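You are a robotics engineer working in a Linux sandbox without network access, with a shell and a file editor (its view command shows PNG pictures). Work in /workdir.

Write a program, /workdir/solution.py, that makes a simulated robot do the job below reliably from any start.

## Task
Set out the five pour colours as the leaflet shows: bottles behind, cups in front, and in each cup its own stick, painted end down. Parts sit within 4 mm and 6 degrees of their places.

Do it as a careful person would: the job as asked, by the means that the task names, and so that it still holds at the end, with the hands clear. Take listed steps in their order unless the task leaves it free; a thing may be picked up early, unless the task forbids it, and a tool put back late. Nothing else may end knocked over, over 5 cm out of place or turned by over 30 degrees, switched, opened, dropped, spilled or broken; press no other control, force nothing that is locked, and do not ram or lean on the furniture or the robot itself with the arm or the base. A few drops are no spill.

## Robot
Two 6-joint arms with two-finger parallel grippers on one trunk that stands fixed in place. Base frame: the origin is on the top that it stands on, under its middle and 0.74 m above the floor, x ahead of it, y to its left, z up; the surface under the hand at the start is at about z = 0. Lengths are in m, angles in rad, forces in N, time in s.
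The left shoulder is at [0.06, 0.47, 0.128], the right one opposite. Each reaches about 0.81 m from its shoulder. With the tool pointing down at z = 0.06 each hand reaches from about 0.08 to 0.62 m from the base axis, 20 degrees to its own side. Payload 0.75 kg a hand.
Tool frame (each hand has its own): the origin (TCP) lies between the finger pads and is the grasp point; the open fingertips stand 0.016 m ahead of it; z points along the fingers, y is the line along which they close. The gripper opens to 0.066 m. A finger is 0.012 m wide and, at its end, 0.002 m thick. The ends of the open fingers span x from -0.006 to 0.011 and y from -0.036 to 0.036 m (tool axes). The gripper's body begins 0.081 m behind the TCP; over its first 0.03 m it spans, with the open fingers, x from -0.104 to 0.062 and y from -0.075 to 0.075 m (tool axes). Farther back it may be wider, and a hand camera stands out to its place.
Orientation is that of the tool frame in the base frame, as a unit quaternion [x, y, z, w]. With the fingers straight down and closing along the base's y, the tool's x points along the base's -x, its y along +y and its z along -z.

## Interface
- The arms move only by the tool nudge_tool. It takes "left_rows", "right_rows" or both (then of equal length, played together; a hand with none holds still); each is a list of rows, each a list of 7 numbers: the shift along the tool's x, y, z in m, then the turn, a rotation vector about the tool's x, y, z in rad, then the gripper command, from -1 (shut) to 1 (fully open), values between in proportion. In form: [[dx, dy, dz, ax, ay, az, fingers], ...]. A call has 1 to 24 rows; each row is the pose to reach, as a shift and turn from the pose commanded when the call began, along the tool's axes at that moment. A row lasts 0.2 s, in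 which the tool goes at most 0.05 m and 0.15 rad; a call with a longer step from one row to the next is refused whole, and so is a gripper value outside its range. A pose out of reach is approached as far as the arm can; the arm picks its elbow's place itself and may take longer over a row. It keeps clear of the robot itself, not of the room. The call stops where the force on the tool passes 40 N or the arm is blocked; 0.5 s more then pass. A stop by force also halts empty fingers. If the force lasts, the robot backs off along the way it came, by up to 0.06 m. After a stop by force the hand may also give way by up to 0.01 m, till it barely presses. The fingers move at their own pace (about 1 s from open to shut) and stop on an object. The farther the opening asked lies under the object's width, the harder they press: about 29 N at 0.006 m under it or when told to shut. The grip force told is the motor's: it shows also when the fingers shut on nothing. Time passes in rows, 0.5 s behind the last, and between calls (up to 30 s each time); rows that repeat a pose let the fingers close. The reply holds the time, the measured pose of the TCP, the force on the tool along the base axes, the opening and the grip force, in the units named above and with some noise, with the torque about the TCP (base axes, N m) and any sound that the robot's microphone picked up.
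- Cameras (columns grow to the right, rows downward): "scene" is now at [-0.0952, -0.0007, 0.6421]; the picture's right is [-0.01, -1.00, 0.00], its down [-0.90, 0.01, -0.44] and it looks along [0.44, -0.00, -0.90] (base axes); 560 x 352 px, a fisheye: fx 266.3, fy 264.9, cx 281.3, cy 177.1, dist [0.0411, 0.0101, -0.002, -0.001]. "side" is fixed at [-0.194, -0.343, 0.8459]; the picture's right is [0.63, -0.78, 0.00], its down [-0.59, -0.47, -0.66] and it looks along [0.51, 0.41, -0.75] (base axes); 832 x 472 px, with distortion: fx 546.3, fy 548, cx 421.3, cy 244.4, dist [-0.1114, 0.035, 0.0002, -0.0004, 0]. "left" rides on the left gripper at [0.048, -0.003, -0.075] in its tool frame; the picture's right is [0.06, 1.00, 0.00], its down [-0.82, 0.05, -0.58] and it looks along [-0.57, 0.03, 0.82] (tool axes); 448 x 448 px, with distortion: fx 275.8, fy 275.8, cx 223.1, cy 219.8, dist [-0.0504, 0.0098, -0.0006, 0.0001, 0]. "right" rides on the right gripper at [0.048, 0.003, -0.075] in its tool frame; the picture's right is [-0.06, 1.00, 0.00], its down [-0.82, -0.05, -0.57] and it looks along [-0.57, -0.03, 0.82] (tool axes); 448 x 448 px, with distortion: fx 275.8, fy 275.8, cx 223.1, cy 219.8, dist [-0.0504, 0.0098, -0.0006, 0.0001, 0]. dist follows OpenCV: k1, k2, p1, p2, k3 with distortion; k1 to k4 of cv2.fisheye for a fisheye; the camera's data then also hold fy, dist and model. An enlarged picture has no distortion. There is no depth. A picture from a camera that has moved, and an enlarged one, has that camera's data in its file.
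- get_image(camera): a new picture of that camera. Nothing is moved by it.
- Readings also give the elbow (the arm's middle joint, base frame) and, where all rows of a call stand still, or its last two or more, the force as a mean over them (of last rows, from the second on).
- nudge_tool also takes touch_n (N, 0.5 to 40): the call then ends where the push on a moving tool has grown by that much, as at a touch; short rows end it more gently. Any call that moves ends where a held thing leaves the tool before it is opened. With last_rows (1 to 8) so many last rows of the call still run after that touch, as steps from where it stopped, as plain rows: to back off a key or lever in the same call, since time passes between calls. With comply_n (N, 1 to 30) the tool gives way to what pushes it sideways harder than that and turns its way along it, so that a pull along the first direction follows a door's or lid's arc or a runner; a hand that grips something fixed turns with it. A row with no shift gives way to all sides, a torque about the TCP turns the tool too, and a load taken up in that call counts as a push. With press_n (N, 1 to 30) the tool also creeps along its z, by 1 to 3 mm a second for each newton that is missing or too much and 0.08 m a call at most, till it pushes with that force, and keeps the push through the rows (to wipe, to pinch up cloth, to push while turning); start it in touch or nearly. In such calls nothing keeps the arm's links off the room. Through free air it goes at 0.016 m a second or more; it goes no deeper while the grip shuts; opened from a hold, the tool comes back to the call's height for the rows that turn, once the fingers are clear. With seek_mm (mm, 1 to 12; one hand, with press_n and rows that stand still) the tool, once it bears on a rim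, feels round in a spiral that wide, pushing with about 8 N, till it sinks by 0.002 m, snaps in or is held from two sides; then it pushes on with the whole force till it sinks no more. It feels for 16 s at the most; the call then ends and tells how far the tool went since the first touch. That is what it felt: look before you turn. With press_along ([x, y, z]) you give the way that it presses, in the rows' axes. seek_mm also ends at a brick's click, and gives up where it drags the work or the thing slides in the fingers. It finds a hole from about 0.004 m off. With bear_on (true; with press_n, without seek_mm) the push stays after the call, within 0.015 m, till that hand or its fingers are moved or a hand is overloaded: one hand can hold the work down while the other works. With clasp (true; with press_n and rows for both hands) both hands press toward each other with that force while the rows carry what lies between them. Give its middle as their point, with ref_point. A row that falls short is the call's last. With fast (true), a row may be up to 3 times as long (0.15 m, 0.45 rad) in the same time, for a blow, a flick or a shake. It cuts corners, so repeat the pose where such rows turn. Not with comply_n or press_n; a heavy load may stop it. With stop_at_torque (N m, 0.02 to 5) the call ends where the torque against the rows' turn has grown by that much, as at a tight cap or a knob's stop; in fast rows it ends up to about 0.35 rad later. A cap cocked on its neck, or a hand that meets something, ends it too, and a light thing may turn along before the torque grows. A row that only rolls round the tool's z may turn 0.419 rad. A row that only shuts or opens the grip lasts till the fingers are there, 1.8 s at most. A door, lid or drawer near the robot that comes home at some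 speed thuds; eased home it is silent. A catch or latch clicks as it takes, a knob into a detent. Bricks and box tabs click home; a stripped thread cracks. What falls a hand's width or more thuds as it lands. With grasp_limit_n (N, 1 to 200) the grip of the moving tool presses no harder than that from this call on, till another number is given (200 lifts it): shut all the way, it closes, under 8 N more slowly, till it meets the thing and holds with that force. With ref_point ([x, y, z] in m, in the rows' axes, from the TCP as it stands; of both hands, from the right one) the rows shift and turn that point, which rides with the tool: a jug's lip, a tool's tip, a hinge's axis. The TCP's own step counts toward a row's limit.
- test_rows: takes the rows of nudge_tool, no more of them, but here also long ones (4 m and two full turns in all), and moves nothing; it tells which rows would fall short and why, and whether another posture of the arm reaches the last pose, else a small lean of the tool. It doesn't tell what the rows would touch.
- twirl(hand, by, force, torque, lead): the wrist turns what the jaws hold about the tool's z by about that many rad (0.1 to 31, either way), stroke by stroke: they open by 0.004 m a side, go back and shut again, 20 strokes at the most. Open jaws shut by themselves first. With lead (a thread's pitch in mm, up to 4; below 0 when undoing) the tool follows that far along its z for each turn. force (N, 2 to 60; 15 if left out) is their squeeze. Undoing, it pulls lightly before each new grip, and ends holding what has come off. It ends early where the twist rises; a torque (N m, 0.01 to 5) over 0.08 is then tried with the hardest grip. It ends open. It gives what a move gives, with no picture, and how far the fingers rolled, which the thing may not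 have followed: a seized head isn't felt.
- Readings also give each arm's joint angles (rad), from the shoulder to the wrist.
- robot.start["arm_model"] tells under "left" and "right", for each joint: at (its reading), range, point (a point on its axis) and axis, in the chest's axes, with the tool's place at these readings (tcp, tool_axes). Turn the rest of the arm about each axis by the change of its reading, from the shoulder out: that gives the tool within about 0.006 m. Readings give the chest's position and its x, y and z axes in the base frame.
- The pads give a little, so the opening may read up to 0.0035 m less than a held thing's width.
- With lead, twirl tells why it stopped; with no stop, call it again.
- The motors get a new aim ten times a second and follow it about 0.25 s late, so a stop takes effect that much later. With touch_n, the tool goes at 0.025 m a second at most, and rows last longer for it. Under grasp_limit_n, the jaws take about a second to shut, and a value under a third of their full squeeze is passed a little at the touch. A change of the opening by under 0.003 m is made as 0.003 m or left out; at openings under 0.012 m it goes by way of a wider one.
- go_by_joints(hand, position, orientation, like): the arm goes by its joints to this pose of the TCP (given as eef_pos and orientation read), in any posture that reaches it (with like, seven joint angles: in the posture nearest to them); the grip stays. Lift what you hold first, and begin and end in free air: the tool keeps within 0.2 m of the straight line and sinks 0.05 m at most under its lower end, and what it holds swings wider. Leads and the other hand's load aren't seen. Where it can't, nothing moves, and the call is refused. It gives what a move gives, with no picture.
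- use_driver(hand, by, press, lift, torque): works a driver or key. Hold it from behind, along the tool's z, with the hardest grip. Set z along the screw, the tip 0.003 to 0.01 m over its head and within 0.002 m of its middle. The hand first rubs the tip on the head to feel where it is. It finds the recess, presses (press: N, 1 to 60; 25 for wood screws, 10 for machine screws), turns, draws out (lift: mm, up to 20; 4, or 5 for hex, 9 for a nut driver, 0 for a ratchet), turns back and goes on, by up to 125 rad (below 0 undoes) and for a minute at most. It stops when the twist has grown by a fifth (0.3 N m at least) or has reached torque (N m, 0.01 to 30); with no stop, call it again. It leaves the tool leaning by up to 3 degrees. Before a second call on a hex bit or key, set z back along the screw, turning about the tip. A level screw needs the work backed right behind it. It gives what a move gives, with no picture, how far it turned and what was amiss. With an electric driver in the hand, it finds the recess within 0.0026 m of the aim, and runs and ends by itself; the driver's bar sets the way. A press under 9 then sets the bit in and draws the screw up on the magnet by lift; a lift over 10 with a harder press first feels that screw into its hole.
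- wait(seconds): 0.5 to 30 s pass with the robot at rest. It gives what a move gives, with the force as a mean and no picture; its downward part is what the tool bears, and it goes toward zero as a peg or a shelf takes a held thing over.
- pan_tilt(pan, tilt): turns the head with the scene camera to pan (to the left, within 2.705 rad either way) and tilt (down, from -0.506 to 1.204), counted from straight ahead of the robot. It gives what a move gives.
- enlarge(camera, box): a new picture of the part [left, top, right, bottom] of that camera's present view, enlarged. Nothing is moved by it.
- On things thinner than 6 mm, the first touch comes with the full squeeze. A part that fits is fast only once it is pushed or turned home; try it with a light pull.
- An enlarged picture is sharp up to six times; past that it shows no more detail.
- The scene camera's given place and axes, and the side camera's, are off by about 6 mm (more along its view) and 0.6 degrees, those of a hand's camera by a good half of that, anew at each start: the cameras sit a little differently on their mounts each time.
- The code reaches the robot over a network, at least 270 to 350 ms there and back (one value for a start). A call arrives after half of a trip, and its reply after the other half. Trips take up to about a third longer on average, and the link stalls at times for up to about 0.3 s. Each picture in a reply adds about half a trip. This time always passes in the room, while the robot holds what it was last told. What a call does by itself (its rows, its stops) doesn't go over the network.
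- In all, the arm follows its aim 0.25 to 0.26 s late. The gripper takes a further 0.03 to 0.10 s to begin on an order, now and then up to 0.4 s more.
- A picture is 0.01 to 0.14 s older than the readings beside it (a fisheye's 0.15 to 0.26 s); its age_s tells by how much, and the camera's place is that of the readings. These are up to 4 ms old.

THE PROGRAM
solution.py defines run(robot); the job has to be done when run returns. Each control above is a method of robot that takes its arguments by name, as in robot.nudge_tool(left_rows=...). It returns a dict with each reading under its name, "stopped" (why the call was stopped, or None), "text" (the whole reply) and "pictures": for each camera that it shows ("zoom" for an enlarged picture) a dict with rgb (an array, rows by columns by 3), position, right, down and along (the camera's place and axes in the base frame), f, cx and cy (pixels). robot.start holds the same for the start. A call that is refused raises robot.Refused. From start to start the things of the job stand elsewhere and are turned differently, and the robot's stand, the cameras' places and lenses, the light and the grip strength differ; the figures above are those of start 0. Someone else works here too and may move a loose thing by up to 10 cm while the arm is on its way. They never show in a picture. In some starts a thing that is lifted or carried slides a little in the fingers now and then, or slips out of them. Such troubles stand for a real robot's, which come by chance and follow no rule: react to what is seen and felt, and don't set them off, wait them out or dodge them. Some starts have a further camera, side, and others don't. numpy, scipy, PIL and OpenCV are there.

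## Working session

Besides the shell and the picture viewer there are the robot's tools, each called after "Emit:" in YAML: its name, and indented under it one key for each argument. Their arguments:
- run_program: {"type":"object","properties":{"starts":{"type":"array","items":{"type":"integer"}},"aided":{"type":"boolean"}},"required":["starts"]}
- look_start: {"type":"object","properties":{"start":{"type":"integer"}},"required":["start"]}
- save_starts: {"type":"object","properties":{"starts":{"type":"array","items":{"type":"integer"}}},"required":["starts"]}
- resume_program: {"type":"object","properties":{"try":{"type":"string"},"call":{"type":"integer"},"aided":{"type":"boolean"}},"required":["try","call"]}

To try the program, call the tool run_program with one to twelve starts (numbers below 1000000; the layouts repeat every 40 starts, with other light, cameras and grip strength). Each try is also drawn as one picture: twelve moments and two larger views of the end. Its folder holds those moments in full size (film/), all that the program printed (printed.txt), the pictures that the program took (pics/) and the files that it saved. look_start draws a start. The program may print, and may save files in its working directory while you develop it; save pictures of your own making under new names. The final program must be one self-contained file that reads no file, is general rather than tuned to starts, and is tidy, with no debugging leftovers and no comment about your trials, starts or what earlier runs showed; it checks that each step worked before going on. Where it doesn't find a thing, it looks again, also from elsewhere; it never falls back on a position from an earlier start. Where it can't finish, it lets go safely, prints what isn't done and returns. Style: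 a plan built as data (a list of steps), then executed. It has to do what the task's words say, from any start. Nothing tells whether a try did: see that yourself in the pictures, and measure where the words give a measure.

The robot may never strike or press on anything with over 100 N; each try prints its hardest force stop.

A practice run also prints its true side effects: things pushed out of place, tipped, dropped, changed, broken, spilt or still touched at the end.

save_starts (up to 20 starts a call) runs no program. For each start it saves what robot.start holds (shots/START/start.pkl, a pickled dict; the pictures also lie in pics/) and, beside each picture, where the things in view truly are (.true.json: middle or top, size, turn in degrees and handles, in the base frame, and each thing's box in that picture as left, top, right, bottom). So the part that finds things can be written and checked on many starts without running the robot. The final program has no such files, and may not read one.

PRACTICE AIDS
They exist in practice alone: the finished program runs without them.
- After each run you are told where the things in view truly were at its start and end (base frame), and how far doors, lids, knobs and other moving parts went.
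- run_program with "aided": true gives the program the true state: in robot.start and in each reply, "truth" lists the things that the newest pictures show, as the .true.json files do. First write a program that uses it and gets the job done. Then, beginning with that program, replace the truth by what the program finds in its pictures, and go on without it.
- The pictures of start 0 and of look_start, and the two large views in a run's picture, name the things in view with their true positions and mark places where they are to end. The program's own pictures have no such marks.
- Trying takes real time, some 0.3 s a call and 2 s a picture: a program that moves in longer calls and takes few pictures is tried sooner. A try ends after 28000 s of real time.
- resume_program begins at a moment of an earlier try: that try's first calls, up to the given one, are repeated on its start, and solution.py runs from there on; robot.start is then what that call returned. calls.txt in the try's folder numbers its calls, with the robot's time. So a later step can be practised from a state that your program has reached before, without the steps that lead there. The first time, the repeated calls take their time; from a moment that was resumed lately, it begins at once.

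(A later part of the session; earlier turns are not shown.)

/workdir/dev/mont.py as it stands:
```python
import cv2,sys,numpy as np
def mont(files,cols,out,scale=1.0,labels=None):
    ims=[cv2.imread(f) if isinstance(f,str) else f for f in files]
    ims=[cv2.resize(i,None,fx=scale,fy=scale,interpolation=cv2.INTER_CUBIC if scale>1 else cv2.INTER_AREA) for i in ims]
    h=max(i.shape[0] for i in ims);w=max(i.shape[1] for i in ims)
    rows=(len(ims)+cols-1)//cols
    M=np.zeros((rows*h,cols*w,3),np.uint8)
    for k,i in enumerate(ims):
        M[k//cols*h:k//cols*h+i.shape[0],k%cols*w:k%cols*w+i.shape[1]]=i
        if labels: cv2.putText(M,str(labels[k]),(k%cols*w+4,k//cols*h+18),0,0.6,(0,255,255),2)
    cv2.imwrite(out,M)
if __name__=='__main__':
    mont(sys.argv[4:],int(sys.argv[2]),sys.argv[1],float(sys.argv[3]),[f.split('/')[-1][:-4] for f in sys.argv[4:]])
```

```bash
cd /workdir; cat > dev/a1.py <<'E'
import sys; sys.path.insert(0,'dev')
from base0 import *
from mont import mont
np.set_printoptions(precision=1,suppress=True,linewidth=170)
L=pickle.load(open('runs/005_start0/log.pkl','rb'))
ims=[e['pic']['rgb'][:,:,::-1] for e in L if e.get('tag')=='view']
mont(ims[:6]+ims[26:32],4,'dev/m.png',0.9)
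k=0
for e in L:
    if e['kind'] in('move','joints') and e['side']=='left':
        d=(e['read'][:3,3]-e['cmd'][:3,3])*1e3; w=Ro.from_matrix(e['read'][:3,:3]@e['cmd'][:3,:3].T).as_rotvec()*1e3
        k+=1
        if k<12 or k>27: print(e['kind'],e['cmd'][:3,3]*1e3,d,w,(e['q']*1e3).astype(int),e['F'])
E
python3 dev/a1.py
```

```text
joints [250. 520. 280.] [ 2.8  1.8 -2.5] [-4. 10.  4.] [-264 -504    0 1881    0 1775 -260] [3.1 1.4 1.8]
move [265.1   4.3 210.3] [-0.6 -0.1 -8.3] [16.6  6.9 -0. ] [1157  597    0  775    0 1785 1941] [-4.6 11.  -4.5]
move [132.7 193.7 215.9] [ 0.5 -1.2 -4.8] [20.7 11.9  6.3] [1477 -232    0 1899 -237 1499 1696] [ 0.8 -5.8  2.6]
move [338.7 317.8 189.2] [-2.6  0.7 -4.5] [ 6.9 16.5  1.3] [  501  -122     0  1857     2  1426 -1211] [-4.9  3.1 -2.1]
move [384.6 365.  236. ] [-0.6 -1.7 -8.6] [ 9.7 30.  -4.6] [  412  -229     0  1850  -168  1267 -1473] [ 4.4 -2.   1.3]
move [352.1 253.9 213.1] [-1.3  1.8 -5.8] [14.5 10.9  1.9] [ 639   21    0 1616   -5 1524 -993] [-4.2  4.  -3.1]
move [276.3  42.2 183.3] [-2.3  1.  -7.9] [18.2 10.3 -8.9] [1154  487    0 1058 -115 1677 -229] [-3.9  8.7 -3. ]
move [292.8 311.5 222.9] [ 1.3 -1.1 -6. ] [13.2 15.6  0.3] [  599  -236     0  1864    -2  1534 -1201] [ 4.3 -4.4  1.8]
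move [255.8 216.3 266.7] [-1.9  2.9 -6.4] [12.9 17.3  1.1] [ 944 -227    0 1717  -51 1513  -84] [-2.6  3.7 -3.1]
move [299.4 237.8 195. ] [-1.1  0.3 -1.9] [5.6 2.9 6. ] [ 771  -77    0 1778    0 1447 -752] [ 0.3 -0.5  2.8]
move [273.3 199.7 191.3] [-1.2  3.  -5.4] [13.9  8.5 -6.2] [ 864   33    0 1679   63 1557 -689] [-3.5  5.4 -2.3]
move [362.  382.6 211.5] [-2.2  0.6 -5.2] [ 2.4 13.4 -2.1] [  412  -131     0  1806  -206  1511 -1649] [-3.5  1.2 -1.6]
move [240. 140. 170.] [-3.1  3.3 -6.9] [18.  8. -0.] [1075   73    0 1698    0 1389 1073] [-3.   5.8 -0.6]
move [243. 140. 170.] [-4.4  2.1 -6. ] [16.  8. -0.] [1072   79    0 1691    0 1389 1072] [-3.   4.7 -1.1]
move [246. 140. 170.] [-4.   2.5 -6. ] [14.  6.  2.] [1063   80    0 1686    0 1389 1065] [-3.8  5.8 -2.2]
move [249. 140. 170.] [-2.7  2.1 -5.6] [12.  6.  2.] [1054   87    0 1677    0 1391 1056] [-4.2  5.1 -1.7]
move [252. 140. 170.] [-3.2  2.3 -6.5] [14.  6. -0.] [1049   93    0 1674    0 1393 1049] [-3.5  4.5 -2.5]
move [249. 140. 170.] [-0.1  2.  -6.3] [14.  6. -0.] [1049   93    0 1672    0 1393 1049] [-0.4  2.3 -0.9]
move [246. 140. 170.] [ 0.9  0.8 -6.3] [14.  6.  2.] [1056   93    0 1672    0 1393 1056] [ 1.4 -3.1  0.8]
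move [243. 140. 170.] [ 0.1  0.1 -7.5] [18.  8.  2.] [1065   93    0 1677    0 1393 1065] [ 2.6 -4.7  2. ]
move [240. 140. 170.] [ 0.3  0.4 -9. ] [22. 10.  2.] [1072   93    0 1682   -2 1391 1072] [ 4.4 -5.4  0.7]
move [240. 143. 170.] [ -1.5  -0.1 -10. ] [24. 12.  2.] [1072   86    0 1695   -2 1389 1072] [ 3.1 -6.9  0.5]
move [240. 146. 170.] [ -1.6  -0.6 -10. ] [24. 10. -0.] [1070   77    0 1705   -2 1386 1070] [ 3.4 -6.7  0.1]
move [240. 149. 170.] [ -2.2  -0.6 -10.7] [24. 12. -0.] [1066   68    0 1717   -2 1382 1066] [ 2.8 -6.2  0.5]
move [240. 152. 170.] [ -1.3  -0.4 -10. ] [24. 12.  2.] [1059   61    0 1726   -2 1382 1061] [ 4.3 -6.4  1.8]
move [240. 149. 170.] [ -1.3   2.7 -10. ] [24. 10.  2.] [1059   59    0 1726   -2 1382 1061] [ 0.8 -0.8 -1. ]
move [240. 146. 170.] [-0.9  3.4 -7.3] [16.  6.  2.] [1063   59    0 1717   -2 1382 1063] [-3.7  4.4 -2.6]
move [240. 143. 170.] [-1.3  3.3 -6.3] [14.  6.  2.] [1066   65    0 1707   -2 1384 1068] [-2.   5.3 -2.3]
move [240. 140. 170.] [-0.7  3.5 -6.5] [14.  6.  2.] [1070   73    0 1698   -2 1386 1070] [-3.1  5.3 -2.9]
move [240. 140. 173.] [-0.9  3.8 -7.4] [18.  8.  2.] [1070   73    0 1689   -2 1396 1070] [-2.4  4.8 -1.6]
move [240. 140. 176.] [-0.7  3.  -7.9] [18.  8.  2.] [1070   73    0 1681   -2 1405 1072] [-2.1  4.1 -3. ]
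move [240. 140. 179.] [-0.6  2.9 -8. ] [18.  8.  2.] [1070   73    0 1672   -2 1415 1072] [-1.4  3.7 -3. ]
move [240. 140. 182.] [-0.5  3.  -8.9] [20.  6.  2.] [1070   73    0 1665   -2 1424 1072] [-2.3  3.2 -3.3]
move [240. 140. 179.] [-0.1  2.  -5.7] [16.  6.  2.] [1070   73    0 1663   -2 1421 1072] [0.5 0.6 0.4]
move [240. 140. 176.] [ 0.5  0.6 -3.5] [8. 2. 2.] [1070   73    0 1667   -2 1410 1072] [-0.2  0.4  1.4]
move [240. 140. 173.] [ 0.1  1.1 -3.1] [8. 4. 2.] [1070   75    0 1674   -2 1403 1072] [1.1 0.1 2.5]
move [240. 140. 170.] [ 0.3  0.7 -1.8] [ 8.  2. -0.] [1070   75    0 1679   -2 1396 1072] [-0.3 -0.9  2.8]
move [250. 520. 280.] [-1.4 -0.8 -4.7] [-4. 10.  0.] [-255 -520    0 1899    0 1775 -257] [-3.  -1.2 -4. ]
```

View /workdir/dev/m.png

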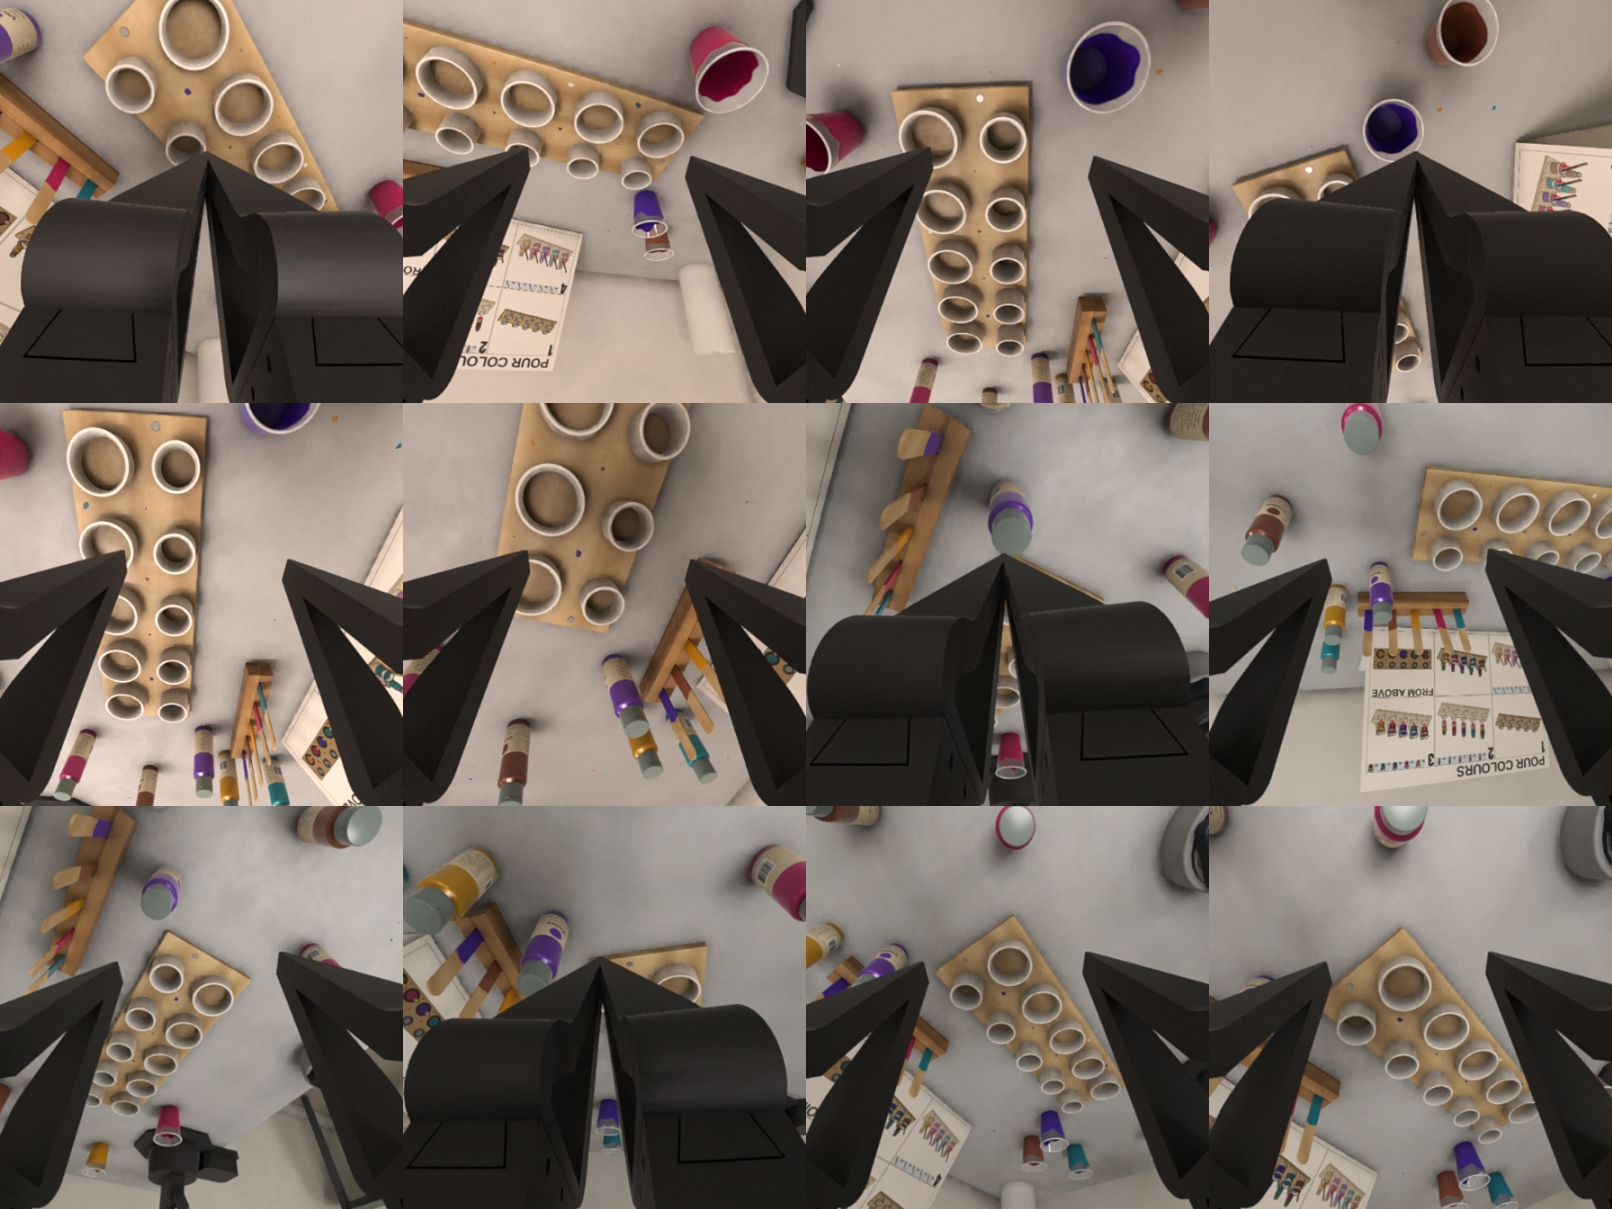

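```bash
cd /workdir; cat > dev/v0.py <<'E'
import numpy as np, cv2, json, pickle
from scipy.spatial.transform import Rotation as Ro
from scipy.ndimage import map_coordinates
def pose(p,R):
    T=np.eye(4); T[:3,:3]=R; T[:3,3]=p; return T
def rv(v): return cv2.Rodrigues(np.asarray(v,float))[0]
def lg(R): return Ro.from_matrix(R).as_rotvec()
def load(f):
    p=json.load(open(f+'.json')); p['rgb']=cv2.imread(f+'.png')[:,:,::-1].copy(); return p
class View:
    def __init__(s,p):
        s.rgb=p['rgb']; R=np.array([p['right'],p['down'],p['along']],float).T
        u,_,vt=np.linalg.svd(R); s.T=pose(p['position'],u@vt); s.T0=s.T.copy()
        s.f=np.array([p['f'],p.get('fy',p['f'])]); s.c=np.array([p['cx'],p['cy']]); s.model=p.get('model'); s.k=p.get('dist')
        s.h,s.w=s.rgb.shape[:2]
    def px(s,P,T=None):
        T=s.T if T is None else T
        c=(np.asarray(P,float)-T[:3,3])@T[:3,:3]; z=np.maximum(c[...,2:],1e-3); xy=c[...,:2]/z
        r2=(xy**2).sum(-1,keepdims=True); k=s.k
        if s.model=='fisheye':
            r=np.sqrt(r2)+1e-12; t=np.arctan(r); xy=xy/r*t*(1+k[0]*t**2+k[1]*t**4+k[2]*t**6+k[3]*t**8)
        elif s.model=='radial':
            r2=np.minimum(r2,3); x,y=xy[...,:1],xy[...,1:]
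            xy=xy*(1+k[0]*r2+k[1]*r2**2+k[4]*r2**3)+np.concatenate([2*k[2]*x*y+k[3]*(r2+2*x*x),k[2]*(r2+2*y*y)+2*k[3]*x*y],-1)
        return xy*s.f+s.c
    def ray(s,uv):
        uv=np.asarray(uv,float); xy=(uv-s.c)/s.f
        if s.model:
            for _ in range(15): xy=xy+(uv-s.px(np.concatenate([xy,np.ones_like(xy[...,:1])],-1),np.eye(4)))/s.f*(1+(s.model=='fisheye')*(xy**2).sum(-1,keepdims=True)*0.6)
        return np.concatenate([xy,np.ones_like(xy[...,:1])],-1)@s.T[:3,:3].T
    def onz(s,uv,z):
        d=s.ray(uv); return s.T[:3,3]+d*(z-s.T[2,3])/d[...,2:]
def samp(im,uv): 
    sh=uv.shape[:-1]; u=uv.reshape(-1,2).astype(np.float32); n=len(u); m=(n+999)//1000*1000
    u=np.concatenate([u,np.zeros((m-n,2),np.float32)]).reshape(-1,1000,2)
    o=cv2.remap(im,u,None,cv2.INTER_LINEAR,borderMode=cv2.BORDER_CONSTANT,borderValue=0)
    return o.reshape((m,)+im.shape[2:])[:n].reshape(sh+im.shape[2:])
E
python3 - <<'E'
import sys; sys.path.insert(0,'/workdir/dev')
from v0 import *
np.set_printoptions(precision=4,suppress=True)
s=View(load('/workdir/runs/004_start0/pics/010_zoom')); h=View(load('/workdir/runs/004_start0/pics/004_zoom'))
back=[(289,59),(371,108),(458,161),(550,218),(648,277)]; front=[(219,118),(301,171),(388,229),(480,288),(579,353)]
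print(s.onz(back,0.038));print(s.onz(front,0.032)); print(s.onz([(142,148),(600,457),(723,318),(255,58)],0.01))
print(h.onz([(155,106),(328,149),(505,191)],0.038)); print(h.onz([(89,245),(269,291),(453,338)],0.032))
print(s.onz([(615,277),(682,277),(534,353),(625,353)],0.035))
E
```

```text
[[ 0.3451  0.3133  0.038 ]
 [ 0.346   0.2339  0.038 ]
 [ 0.3461  0.1538  0.038 ]
 [ 0.3457  0.0736  0.038 ]
 [ 0.3463 -0.0058  0.038 ]]
[[ 0.2757  0.3147  0.032 ]
 [ 0.2759  0.2348  0.032 ]
 [ 0.275   0.1541  0.032 ]
 [ 0.2756  0.0752  0.032 ]
 [ 0.2752 -0.0052  0.032 ]]
[[ 0.2336  0.3536  0.01  ]
 [ 0.2351 -0.0529  0.01  ]
 [ 0.3683 -0.0518  0.01  ]
 [ 0.3486  0.3566  0.01  ]]
[[0.3475 0.3242 0.038 ]
 [0.3474 0.2427 0.038 ]
 [0.3482 0.1626 0.038 ]]
[[0.274  0.3231 0.032 ]
 [0.2746 0.2419 0.032 ]
 [0.2752 0.1619 0.032 ]]
[[ 0.3351  0.0119  0.035 ]
 [ 0.3621 -0.0216  0.035 ]
 [ 0.256   0.0151  0.035 ]
 [ 0.2913 -0.0286  0.035 ]]
```

```bash
cd /workdir; cat > dev/ba.py <<'E'
import sys; sys.path.insert(0,'/workdir/dev')
from v0 import *
from scipy.optimize import least_squares
np.set_printoptions(precision=4,suppress=True,linewidth=170)
G=np.array([0.07,0.0185,0.0215,0.038,0.0245,0.0275,0.032])
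PH=np.arange(48)*2*np.pi/48
def ringpts(G,tray,k,ph,dr):
    # k ring idx 0..9 ; dr 0 inner 1 outer
    back=k<5; cx=np.where(back,G[0]/2,-G[0]/2); cy=0.08*(2-k%5)
    ri=np.where(back,G[1],G[4]); ro=np.where(back,G[2],G[5]); r=ri+(ro-ri)*dr; z=np.where(back,G[3],G[6])
    x=cx+r*np.cos(ph); y=cy+r*np.sin(ph); c,s=np.cos(tray[2]),np.sin(tray[2])
    return np.stack([tray[0]+c*x-s*y,tray[1]+s*x+c*y,z+0*x],-1)
K,P=[a.ravel() for a in np.meshgrid(np.arange(10),PH,indexing='ij')]
def prep(v):
    im=v.rgb.astype(np.float32); g=im.min(2)*0.5+im.mean(2)*0.5
    v.g=cv2.GaussianBlur(np.log(g+20),(0,0),0.6); v.dark=cv2.dilate((cv2.blur(im.max(2),(3,3))<60).astype(np.float32),np.ones((7,7)))
    k=int(max(5,v.f[0]*0.003/np.linalg.norm(v.T[:3,3]-[0.3,0.1,0])*2.5))|1
    v.ridge=np.minimum(cv2.morphologyEx(v.g,cv2.MORPH_TOPHAT,cv2.getStructuringElement(cv2.MORPH_ELLIPSE,(k+4,k+4))),0.3)*(1-v.dark)
def upd(T,d):
    return pose(T[:3,3]+d[:3],rv(d[3:])@T[:3,:3])
def coarse(v,tray,span=0.12):
    X=ringpts(G,tray,K,P,0.5)[::2]
    beam=[v.T]
    for sg,st,n in((4,0.015,int(span/0.015)),(2,0.006,2),(1,0.003,1)):
        im=cv2.GaussianBlur(v.ridge,(0,0),sg*v.f[0]/276*(0.3 if v.f[0]>600 else 1)); out=[]
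        for T in beam:
            piv=T[:3,3]+0.08*T[:3,2]
            for a in np.arange(-n,n+1)*st:
                for b in np.arange(-n,n+1)*st:
                    for c in (np.array([-1,0,1])*st*1.5):
                      for dz in ((0,) if sg==4 else (-st*0.6,0,st*0.6)):
                        R=rv(T[:3,:3]@[a,b,c]); T2=pose(T[:3,3]+dz*T[:3,2],R@T[:3,:3]); out.append((samp(im,v.px(X,T2)).sum(),T2))
        out.sort(key=lambda t:-t[0]); beam=[o[1] for o in out[:4]]
    v.T=beam[0]
def meas(v,tray,rng):
    obs=[]
    for dr,sgn in((0,1),(1,-1)):
        X=ringpts(G,tray,K,P,dr); u=v.px(X); t=v.px(ringpts(G,tray,K,P+0.01,dr))-u; t/=np.linalg.norm(t,axis=1,keepdims=True)+1e-12
        n=np.stack([t[:,1],-t[:,0]],1); n*=np.sign(((v.px(ringpts(G,tray,K,P,dr+0.1))-u)*n).sum(1))[:,None]
        s=np.arange(-rng-1,rng+1.01,0.25); pr=sum(samp(v.g,u[:,None]+s[None,:,None]*n[:,None]+t[:,None]*e) for e in(-1,0,1))/3
        d=sgn*(pr[:,4:]-pr[:,:-4]); sm=s[2:-2]; i=np.clip(d.argmax(1),1,len(sm)-2); ar=np.arange(len(i))
        a,b,c=d[ar,i-1],d[ar,i],d[ar,i+1]; off=sm[i]+0.25*np.clip(0.5*(a-c)/(a-2*b+c-1e-9),-1,1)
        ok=(b>0.03)&(abs(off)<rng)&(samp(v.dark,u)<0.1)&(u>4).all(1)&(u[:,0]<v.w-5)&(u[:,1]<v.h-5)&(((X-v.T[:3,3])@v.T[:3,2])>0.03)
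        obs.append(np.column_stack([K,P,np.full(len(K),dr),u+off[:,None]*n,n,b])[ok])
    v.obs=np.concatenate(obs)
def res(v,G,tray,T):
    o=v.obs; return ((v.px(ringpts(G,tray,o[:,0].astype(int),o[:,1],o[:,2]),T)-o[:,3:5])*o[:,5:7]).sum(1)
def fit(v,tray):
    for rng in(5,3,2,1.5):
        meas(v,tray,rng*(2 if v.f[0]>600 else 1))
        if len(v.obs)<60: return False
        r=least_squares(lambda d:np.r_[res(v,G,tray,upd(v.T,d)),d*10],np.zeros(6),loss='cauchy',f_scale=rng/4,x_scale=0.01); v.T=upd(v.T,r.x)
    e=res(v,G,tray,v.T); v.n=(abs(e)<0.7).sum(); v.fr=v.n/len(e); v.rms=np.median(abs(e)); return True
def draw(v,tray,sc=1):
    im=cv2.resize(v.rgb[:,:,::-1],None,fx=sc,fy=sc)
    for dr in(0,1):
        for u in v.px(ringpts(G,tray,K,P,dr)): cv2.circle(im,tuple(int(x) for x in (u+0.5)*sc-0.5),1,(0,0,255),-1)
    return im
if __name__=='__main__':
    out={}
    for st in(0,3):
        L=pickle.load(open(f'runs/005_start{st}/log.pkl','rb'))
        z=View([e for e in L if e['kind']=='zoom'][0]['pic']); prep(z)
        X0=[(samp(cv2.GaussianBlur(z.ridge,(0,0),2),z.px(ringpts(G,(x,y,a),K,P,0.5))).sum(),x,y,a) for x in np.arange(0.28,0.34,0.004) for y in np.arange(0.12,0.2,0.004) for a in np.arange(-0.06,0.07,0.02)]
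        tray=np.array(max(X0)[1:]); print(tray)
        V=[]
        for e in L:
            if e.get('tag') in('view','small') or (e['kind']=='zoom' and len(V)<3):
                v=View(e['pic']); v.e=e; prep(v); coarse(v,tray,0.03 if e['kind']=='zoom' else 0.11)
                if fit(v,tray): V.append(v)
        out[st]=(tray,V)
    for it in range(3):
        VV=[(t,v) for t,V in out.values() for v in V if v.fr>0.6 and v.n>150 and v.e.get('tag')!='small']
        H=np.zeros((7,7)); b=np.zeros(7)
        for t,v in VV:
            r=res(v,G,t,v.T); w=1/(1+(r/0.4)**2)*np.minimum(v.obs[:,7]/0.1,1)**2
            Jc=np.stack([(res(v,G,t,upd(v.T,d))-r)/1e-5 for d in np.eye(6)*1e-5],1); Jg=np.stack([(res(v,G+d,t,v.T)-r)/1e-5 for d in np.eye(7)*1e-5],1)
            A=np.linalg.solve(Jc.T@(w[:,None]*Jc),Jc.T*w); Jr=Jg-Jc@(A@Jg); rr=r-Jc@(A@r)
            H+=Jr.T@(w[:,None]*Jr); b+=Jr.T@(w*rr)
        H[3,3]+=1e14; G-=np.linalg.solve(H,b); print(len(VV),G*1e3)
        for t,V in out.values():
            for v in V: fit(v,t)
    for st,(t,V) in out.items():
        for v in V:
            if v.e.get('tag')=='small': continue
            print(st,v.e.get('side'),v.n,round(v.fr,2),round(v.rms,2),np.round((v.T[:3,3]-v.T0[:3,3])*1e3,1),np.round(np.degrees(lg(v.T[:3,:3]@v.T0[:3,:3].T)),2)) if st==0 else 0
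    pickle.dump({st:(t,[dict(T=v.T,T0=v.T0,n=v.n,fr=v.fr,e={k:x for k,x in v.e.items() if k!='pic'}) for v in V]) for st,(t,V) in out.items()},open('dev/fits.pkl','wb'))
    from mont import mont
    t,V=out[0]; mont([draw(V[1],t,1.5),draw(V[5],t,1.875)],2,'dev/m.png')
E
time python3 dev/ba.py
```

```text
[0.308 0.16  0.   ]
[ 0.3   0.16 -0.02]
78 [71.2878 18.3955 21.7685 38.     24.84   28.2724 32.0656]
80 [71.7569 18.3655 21.8554 38.     24.9645 28.5465 32.0588]
80 [71.9377 18.346  21.8898 38.     25.0163 28.6366 32.0517]
0 None 942 0.99 0.22 [ 4.5  4.3 -3.4] [-0.2   0.4  -0.33]
0 None 380 0.52 0.68 [-0.3  5.1 -4.7] [-0.27  0.03 -0.36]
0 None 212 0.52 0.68 [ 0.9  6.  -3.2] [-0.29  0.17 -0.42]
0 left 354 0.83 0.3 [21.7  5.8 -9.4] [ 5.42 -3.44  4.95]
0 left 692 0.96 0.17 [ 28.6 -71.8  -4.8] [ 3.01 -4.89  3.9 ]
0 left 106 0.58 0.59 [ -1.4 -11.3  18.2] [ 4.27 -2.91  3.32]
0 left 137 0.97 0.2 [13.8 10.4  3.9] [5.72 0.09 4.05]
0 left 766 0.94 0.19 [14.9 10.9  4.9] [ 7.37 -0.73  3.56]
0 left 106 0.69 0.5 [-13.2  13.8 -26.1] [-10.88  -5.91   5.3 ]
0 left 519 0.94 0.18 [ 15.6 -69.1  -0.4] [ 6.04 -2.07  4.54]
0 left 100 0.58 0.54 [-56.1 -36.    0.9] [  9.54 -16.44   4.39]
0 left 445 0.91 0.2 [ 14.4 -68.6   1.7] [ 6.67 -3.11  4.05]
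0 left 47 0.59 0.5 [-20.6 -10.8  10.4] [ 7.15 -9.78 -0.28]
0 left 49 0.64 0.47 [ -0.1 -20.   -9.7] [ 4.52 -8.15  3.33]
0 left 175 0.62 0.54 [ -0.5 -19.8   5.8] [-2.3  -3.81  1.82]
0 left 352 0.9 0.24 [ 12.3 -67.1   0.3] [ 6.13 -2.93  4.69]
0 left 373 0.93 0.29 [9.7 4.7 5.7] [ 7.06 -4.31  5.27]
0 left 524 0.9 0.25 [23.   9.5 -6.5] [ 5.86 -3.21  2.79]
0 left 60 0.54 0.66 [ 14.   10.9 -10. ] [ 1.82 -1.39 -1.55]
0 left 294 0.94 0.18 [ 16.6 -66.8   2.3] [ 6.8  -2.79  4.22]
0 left 669 0.95 0.26 [13.2 11.5  1.9] [6.48 2.29 2.51]
0 left 618 0.88 0.25 [24.7  7.8 -8.8] [ 5.59 -3.25  3.76]
0 left 313 0.98 0.18 [ 15.1 -68.8   1.9] [ 7.44 -0.44  3.84]
0 left 524 0.92 0.2 [21.4  5.4 -8.5] [ 5.25 -3.43  5.02]
0 left 119 0.59 0.55 [-9.2 -8.7 13.1] [ 4.22 -6.9  -1.67]
0 left 88 0.85 0.26 [ 22.7 -61.1   6.3] [ 7.95 -1.21 -1.56]
0 left 116 0.56 0.62 [  7.2   5.9 -34. ] [-1.61 -0.98  2.29]
0 right 533 0.98 0.16 [ 6.5 10.3  1.5] [0.95 0.4  0.08]
0 right 755 0.93 0.26 [11.7  6.5  0.3] [0.97 0.7  0.1 ]
0 right 60 0.66 0.44 [ 62.9  93.3 -85.1] [ 2.31  0.36 13.25]
0 right 867 0.94 0.23 [7.9 8.5 1.1] [1.1  0.65 0.04]
0 right 844 0.94 0.21 [8.6 8.5 1.8] [ 1.15  0.66 -0.21]
0 right 65 1.0 0.12 [ 1.3 12.3  4.5] [ 0.19 -0.57 -0.34]
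0 right 286 0.98 0.17 [6.3 9.4 0.1] [0.82 0.74 0.01]
0 right 825 0.89 0.23 [9.2 8.  1.3] [1.05 0.81 0.06]
0 right 798 0.87 0.25 [10.6  7.8  0.1] [ 1.02  0.62 -0.18]
0 right 240 1.0 0.2 [8.9 9.3 2.5] [ 1.14  0.5  -0.33]
0 right 579 0.85 0.24 [11.3  5.4 -0.7] [ 1.39  0.63 -0.1 ]
0 right 767 0.96 0.21 [11.3  6.5  0.6] [0.91 0.77 0.19]
0 right 54 0.86 0.26 [ 9.6 -2.5 -6. ] [4.21 0.63 0.73]
0 right 739 0.95 0.21 [8.5 8.1 1.6] [ 1.12  0.66 -0.09]
0 right 846 0.91 0.28 [9.4 7.7 0.8] [1.09 0.6  0.03]
0 right 117 0.95 0.23 [8.5 9.1 0.1] [ 1.32  0.57 -0.19]
0 right 577 0.91 0.22 [8.2 8.1 0.4] [0.89 0.89 0.08]
0 right 825 0.94 0.22 [8.5 8.1 1.6] [ 1.01  0.78 -0.06]
0 right 217 0.93 0.24 [10.5  7.4  1.9] [ 0.92  1.05 -0.01]
0 right 805 0.92 0.23 [8.8 7.5 1.5] [ 0.98  0.82 -0.02]
0 right 320 0.84 0.29 [8.3 8.7 2.6] [0.98 0.89 0.01]
0 right 229 0.94 0.19 [9.  6.6 0.6] [1.18 0.66 0.14]
0 right 701 0.88 0.28 [10.1  7.1  1.3] [ 1.14  0.68 -0.31]
real	1m19.354s
user	1m18.766s
sys	0m0.736s
```

```bash
cd /workdir; cat > dev/k0.py <<'E'
import sys; sys.path.insert(0,'/workdir/dev')
from v0 import *
def rx(a): c,s=np.cos(a),np.sin(a); return np.array([[1,0,0],[0,c,-s],[0,s,c]])
def ry(a): c,s=np.cos(a),np.sin(a); return np.array([[c,0,s],[0,1,0],[-s,0,c]])
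def rz(a): c,s=np.cos(a),np.sin(a); return np.array([[c,-s,0],[s,c,0],[0,0,1]])
SG={'left':np.array([-1,1,1,-1,1,-1]),'right':np.ones(6)}
SH={'left':np.array([0.06,0.47,0.128]),'right':np.array([0.06,-0.47,0.128])}
TOOL=np.array([[0,0,1.],[0,1,0],[-1,0,0]])
def fk(side,q,full=False):
    # q canonical (signs applied)
    R1=rz(q[0]); R2=R1@ry(q[1]); e=SH[side]+R2@[0.05955,0,0.3]; R3=R2@ry(q[2]-np.pi/2); w=e+R3@[0.3,0,0]
    R4=R3@rx(q[3]); R5=R4@ry(q[4]); R6=R5@rx(q[5]); T=pose(w+R6@[0.1998,0,0],R6@TOOL)
    if full: return T,[SH[side],SH[side],e,e,w,w],[R1[:,2],R2[:,1],R3[:,1],R4[:,0],R5[:,1],R6[:,0]]
    return T
def canon(side,q7): return np.delete(np.array(q7),2)*SG[side]
E
cat > dev/a2.py <<'E'
import sys; sys.path.insert(0,'/workdir/dev')
from k0 import *
from scipy.optimize import least_squares
np.set_printoptions(precision=1,suppress=True,linewidth=190)
F=pickle.load(open('dev/fits.pkl','rb'))
for st,(tray,V) in F.items():
  for side in('left','right'):
    W=[v for v in V if v['e'].get('side')==side]
    E=[]
    for v in W:
        T=fk(side,canon(side,v['e']['q'])); E.append(np.r_[(v['e']['read'][:3,3]-T[:3,3])@T[:3,:3],lg(T[:3,:3].T@v['e']['read'][:3,:3])])
    print(st,side,'fk',np.mean(E,0)*1e3,np.std(E,0)*1e3)
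    M=[np.linalg.inv(v['e']['read'])@v['T0'] for v in W]; M=pose(np.mean([m[:3,3] for m in M],0),Ro.from_matrix([m[:3,:3] for m in M]).mean().as_matrix())
    for v in W:
        if v['fr']>0.8 and v['n']>200 and v['e']['tag']=='view':
            Tt=v['T']@np.linalg.inv(M); Tr=v['T0']@np.linalg.inv(M); w=lg(Tt[:3,:3]@Tr[:3,:3].T); q=canon(side,v['e']['q'])
            print(np.degrees(q),(Tt[:3,3]-Tr[:3,3])*1e3,np.degrees(w),'arm',np.degrees(w@rz(q[0])),'tool',np.degrees(w@Tr[:3,:3])) if (side=='left' or st==3) else 0
E
python3 dev/a2.py
```

```text
0 left fk [-0.  -0.  -0.1 -0.1 -0.4 -0.8] [0.3 0.2 0.3 1.3 1.2 1.1]
[ -66.3   34.2   44.4   -0.   102.3 -111.2] [22.3 15.3 -3.4] [ 5.4 -3.4  4.9] arm [5.3 3.6 4.9] tool [-1.4 -6.2 -5. ]
[-84.6 -13.3 108.8  13.6  85.9 -97.2] [ 32.2 -64.4   1.8] [ 3.  -4.9  3.9] arm [5.1 2.5 3.9] tool [-2.8 -5.4 -3.3]
[-36.6   1.2  92.6   0.3  87.3  56.9] [18.5 21.  -0.6] [ 7.4 -0.7  3.6] arm [6.3 3.8 3.6] tool [-0.2  7.4 -3.7]
[-54.1 -13.   98.4   2.9  86.7   4.8] [ 21.3 -58.8  -3.3] [ 6.  -2.1  4.5] arm [5.2 3.7 4.5] tool [-5.4  4.4 -3.6]
[-57.7   3.8  85.5  -0.1  91.7  20.7] [ 21.5 -58.5  -2.3] [ 6.7 -3.1  4. ] arm [6.2 4.  4. ] tool [-4.3  5.9 -4.2]
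[-56.5  13.7  68.   -0.2  99.4  22.2] [ 19.6 -57.6  -3.3] [ 6.1 -2.9  4.7] arm [5.8 3.5 4.7] tool [-4.   5.4 -4.8]
[-56.3  35.1  42.5   9.7 122.2  41. ] [17.5 15.4  3.9] [ 7.1 -4.3  5.3] arm [7.5 3.5 5.3] tool [-1.6  6.7 -7. ]
[-65.8  -5.6 107.1  -0.1  79.9 -67.3] [26.6 19.4 -2.6] [ 5.9 -3.2  2.8] arm [5.3 4.  2.8] tool [-5.7 -3.3 -2.9]
[-55.3 -16.9 102.5  -0.3  96.   24.4] [ 23.4 -56.6  -1.9] [ 6.8 -2.8  4.2] arm [6.2 4.  4.2] tool [-3.9  6.1 -4.4]
[-17.5 -14.  114.5  -7.2  71.9  67.1] [12.9 19.9 -4.8] [6.5 2.3 2.5] arm [5.5 4.1 2.5] tool [ 1.1  6.9 -2.2]
[ -65.2   13.3   77.7    0.1   89.9 -113.5] [25.8 16.7 -2.8] [ 5.6 -3.2  3.8] arm [5.3 3.7 3.8] tool [-1.3 -6.3 -3.8]
[-39.8 -14.5 101.6  -5.9  90.9  26.7] [ 18.8 -57.8  -3.8] [ 7.4 -0.4  3.8] arm [6.  4.4 3.8] tool [-3.6  6.4 -4.1]
[-70.3  33.3  45.1  -0.2 102.4 -97.9] [23.  15.7 -3.1] [ 5.3 -3.4  5. ] arm [5.  3.8 5. ] tool [-3.1 -5.4 -5.1]
0 right fk [-0.1 -0.  -0.1 -0.1 -0.7  1.1] [0.2 0.2 0.3 1.1 1.  0.9]
3 left fk [-0.1 -0.1 -0.1  0.2 -0.6 -0.7] [0.2 0.2 0.3 0.9 0.9 1. ]
[ -66.1   33.4   45.9   -0.1  101.7 -111. ] [-8.6 -3.5  0.1] [-1.9 -2.9  1.4] arm [ 1.9 -2.9  1.4] tool [ 3.4 -0.7 -1.5]
[-84.4 -13.5 109.   13.7  85.4 -97.2] [-8.5 -0.3  2.4] [-3.4 -1.3  0.5] arm [ 0.9 -3.5  0.5] tool [ 3.4 -0.6 -1.3]
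[-36.4   0.8  93.3  -0.   86.9  57.1] [2.2 7.1 1.4] [-1.5 -3.1  1.3] arm [ 0.6 -3.4  1.3] tool [-3.1 -1.3 -1.3]
[-66.3  27.8  60.5   6.7  96.2  12.9] [-8.3  2.8  0. ] [-2.6 -2.6  1.1] arm [ 1.4 -3.4  1.1] tool [-1.9 -2.9 -1.5]
[-34.5 -13.8 106.6   0.3  87.9  68.5] [3.5 7.5 2.6] [-0.9 -3.3  1.4] arm [ 1.1 -3.3  1.4] tool [-3.4 -0.2 -1.4]
[-54.  -13.   98.4   3.2  86.7   5. ] [-3.9  5.7  2.1] [-2.7 -2.7  1.2] arm [ 0.6 -3.8  1.2] tool [-1.1 -3.7 -1.3]
[-44.4  -4.5 102.    0.1  82.9  43.3] [0.7 6.4 1.5] [-1.8 -2.9  1.3] arm [ 0.7 -3.4  1.3] tool [-2.8 -2.  -1.3]
[-49.5   2.3  95.9  -3.5  89.2  39. ] [-0.1  5.4  0.2] [-1.4 -2.9  1.5] arm [ 1.3 -2.9  1.5] tool [-2.8 -1.7 -1.5]
[-57.6   3.7  85.6  -0.   91.8  20.7] [-4.4  5.   0.5] [-2.4 -2.8  1.4] arm [ 1.1 -3.5  1.4] tool [-2.2 -2.9 -1.4]
[-46.8  11.8  86.4 -15.   88.9  75.8] [ 1.4  7.1 -1.4] [-0.8 -2.4  1.9] arm [ 1.2 -2.3  1.9] tool [-2.9  0.3 -1.4]
[-65.6   1.5  92.6  -0.1  87.7   4.3] [-5.1  5.1  0.9] [-2.7 -2.2  1.3] arm [ 0.9 -3.4  1.3] tool [-1.1 -3.3 -1.3]
[-30.3   1.6  90.5  -5.5  98.6  62.4] [ 4.   8.8 -0.1] [-0.6 -3.2  1.7] arm [ 1.1 -3.1  1.7] tool [-3.3 -0.8 -1.5]
[-56.7  13.8  67.8  -0.1  99.5  22. ] [-5.3  4.6  0.3] [-2.4 -2.8  1.5] arm [ 1.  -3.5  1.5] tool [-2.2 -2.9 -1.5]
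[-56.5  35.7  41.7   9.7 124.   41.1] [-3.3  3.1 -2. ] [-1.8 -3.5  1. ] arm [ 1.9 -3.4  1. ] tool [-3.  -1.8 -2. ]
[-66.   -5.7 107.4  -0.3  79.7 -67.5] [-4.5  0.8  1.7] [-2.4 -2.3  1.2] arm [ 1.1 -3.2  1.2] tool [ 2.5 -2.2 -1.2]
[-52.9 -10.1 107.9  -8.1  85.4  14.8] [-1.1  6.7  0.2] [-1.8 -2.7  1.7] arm [ 1.1 -3.1  1.7] tool [-1.8 -2.9 -1.3]
[-55.1 -16.7 102.2  -0.3  96.   24.4] [-1.3  7.   1.2] [-2.4 -2.8  1.4] arm [ 0.9 -3.6  1.4] tool [-2.3 -2.9 -1.4]
[ -65.2   13.6   77.1   -0.    90.7 -113.3] [-5.9 -2.3  0.9] [-2.1 -2.7  1.3] arm [ 1.5 -3.   1.3] tool [ 3.4 -0.2 -1.3]
[-40.1 -14.5 101.3  -5.8  91.   26.4] [-0.   7.8  1.5] [-1.6 -3.   1.7] arm [ 0.7 -3.4  1.7] tool [-2.3 -2.8 -1.3]
[-70.5  33.5  44.8   0.1 102.9 -98. ] [-9.3 -1.9  0.2] [-2.3 -2.3  1.5] arm [ 1.4 -2.9  1.5] tool [ 3.1 -0.9 -1.5]
[-32.8 -26.  121.2   0.4  85.4  73.1] [ 5.9 10.2  2. ] [-1.2 -3.1  1.2] arm [ 0.7 -3.3  1.2] tool [-3.3 -0.3 -1.3]
[-23.9  -7.6 104.1  11.6  86.6  94.1] [7.7 8.1 2.9] [-0.8 -3.6  0.7] arm [ 0.8 -3.6  0.7] tool [-3.3  1.  -1.4]
3 right fk [-0.1 -0.  -0.1  0.  -0.7  0.7] [0.3 0.2 0.3 1.1 1.1 1.1]
[74.9 -2.7 90.5 -9.4 82.  65.3] [ 0.7  5.3 -1.6] [-0.6  1.9 -0.9] arm [ 1.7  1.1 -0.9] tool [0.5 1.9 1. ]
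[ 49.1  21.4  58.5   0.  101.1 -76.4] [0.4 5.  0.7] [ 0.7  2.5 -0.4] arm [ 2.4  1.1 -0.4] tool [-1.6 -2.   0.3]
[67.5 10.8 73.2 -0.1 96.9  9. ] [1.6 6.3 1.4] [-0.1  2.4 -0.5] arm [ 2.2  1.  -0.5] tool [-2.   1.3  0.5]
[63.3 15.3 77.9  7.3 90.7  8. ] [1.8 6.4 2.6] [ 0.3  2.4 -0.7] arm [ 2.2  0.8 -0.7] tool [-2.1  1.   0.7]
[ 78.7   4.  100.5 -22.1  75.7  42.2] [ 1.4  4.2 -1. ] [-0.9  2.1 -1.8] arm [ 1.9  1.3 -1.8] tool [-0.4  2.6  1.3]
[ 63.4   5.4  81.2  -0.1  94.4 -13.1] [0.4 6.5 0.8] [ 0.2  2.5 -0.6] arm [ 2.3  0.9 -0.6] tool [-2.4  0.4  0.6]
[ 45.7   7.5  90.7   0.1  83.7 -67.3] [-1.5  6.7  0.8] [ 0.8  2.6 -1. ] arm [ 2.4  1.2 -1. ] tool [-2.  -1.8  0.9]
[ 55.7  20.8  73.7   5.3 103.9  15.2] [1.2 6.7 2.4] [ 0.8  2.6 -0.8] arm [ 2.6  0.8 -0.8] tool [-2.4  1.4  0. ]
[ 45.8  20.6  59.6  18.9 108.9 -55.3] [2.3 5.1 2.9] [ 1.3  2.4 -0. ] arm [ 2.7  0.8 -0. ] tool [-2.  -1.9 -0.2]
[ 58.3  32.8  40.8   0.1 107.6 -61.9] [3.6 4.6 1.6] [ 0.2  2.5 -0.1] arm [ 2.2  1.1 -0.1] tool [-2.1 -1.4  0.1]
[63.3 22.2 68.8 -0.2 91.1  2.9] [2.6 4.9 1.5] [ 0.1  2.4 -0.8] arm [ 2.3  1.  -0.8] tool [-2.2  1.1  0.7]
[ 51.7  11.4  73.8  -4.5 103.  -39.6] [-1.   6.3  0.9] [ 0.6  2.6 -0.7] arm [ 2.4  1.1 -0.7] tool [-2.7 -0.7  0.3]
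[ 72.6  35.2  53.  -20.3 105.8  -1.1] [3.1 4.4 0.4] [-0.5  2.6 -1.3] arm [ 2.3  1.3 -1.3] tool [-2.5  1.6  0.2]
[68.6 19.6 70.  -0.2 92.6  0.7] [3.  5.8 1.7] [-0.1  2.5 -0.7] arm [ 2.2  1.  -0.7] tool [-2.2  1.   0.6]
[ 63.9  28.4  55.4  -0.8 106.1 -26.6] [2.8 5.4 3.2] [-0.   2.7 -0.7] arm [ 2.4  1.2 -0.7] tool [-2.8 -0.   0.3]
[68.8 29.9 57.4 -0.1 93.3 -5.8] [4.1 5.1 2.2] [-0.2  2.3 -0.7] arm [ 2.1  1.  -0.7] tool [-2.2  0.8  0.7]
[ 54.6 -14.6 108.7  -8.8  72.8  -4.9] [-0.8  5.8  0.6] [ 0.1  3.  -1.1] arm [ 2.5  1.6 -1.1] tool [-2.4  1.6  1.4]
[ 60.9  21.1  57.9  -0.2 102.  -24.7] [1.6 5.  1. ] [ 0.2  2.3 -0.3] arm [ 2.1  0.9 -0.3] tool [-2.3 -0.1  0.3]
[ 56.3  11.4  85.7  19.7  83.  -28.7] [2.8 7.  3.4] [ 0.8  2.3 -0.6] arm [ 2.4  0.6 -0.6] tool [-2.3 -0.7  0.8]
```

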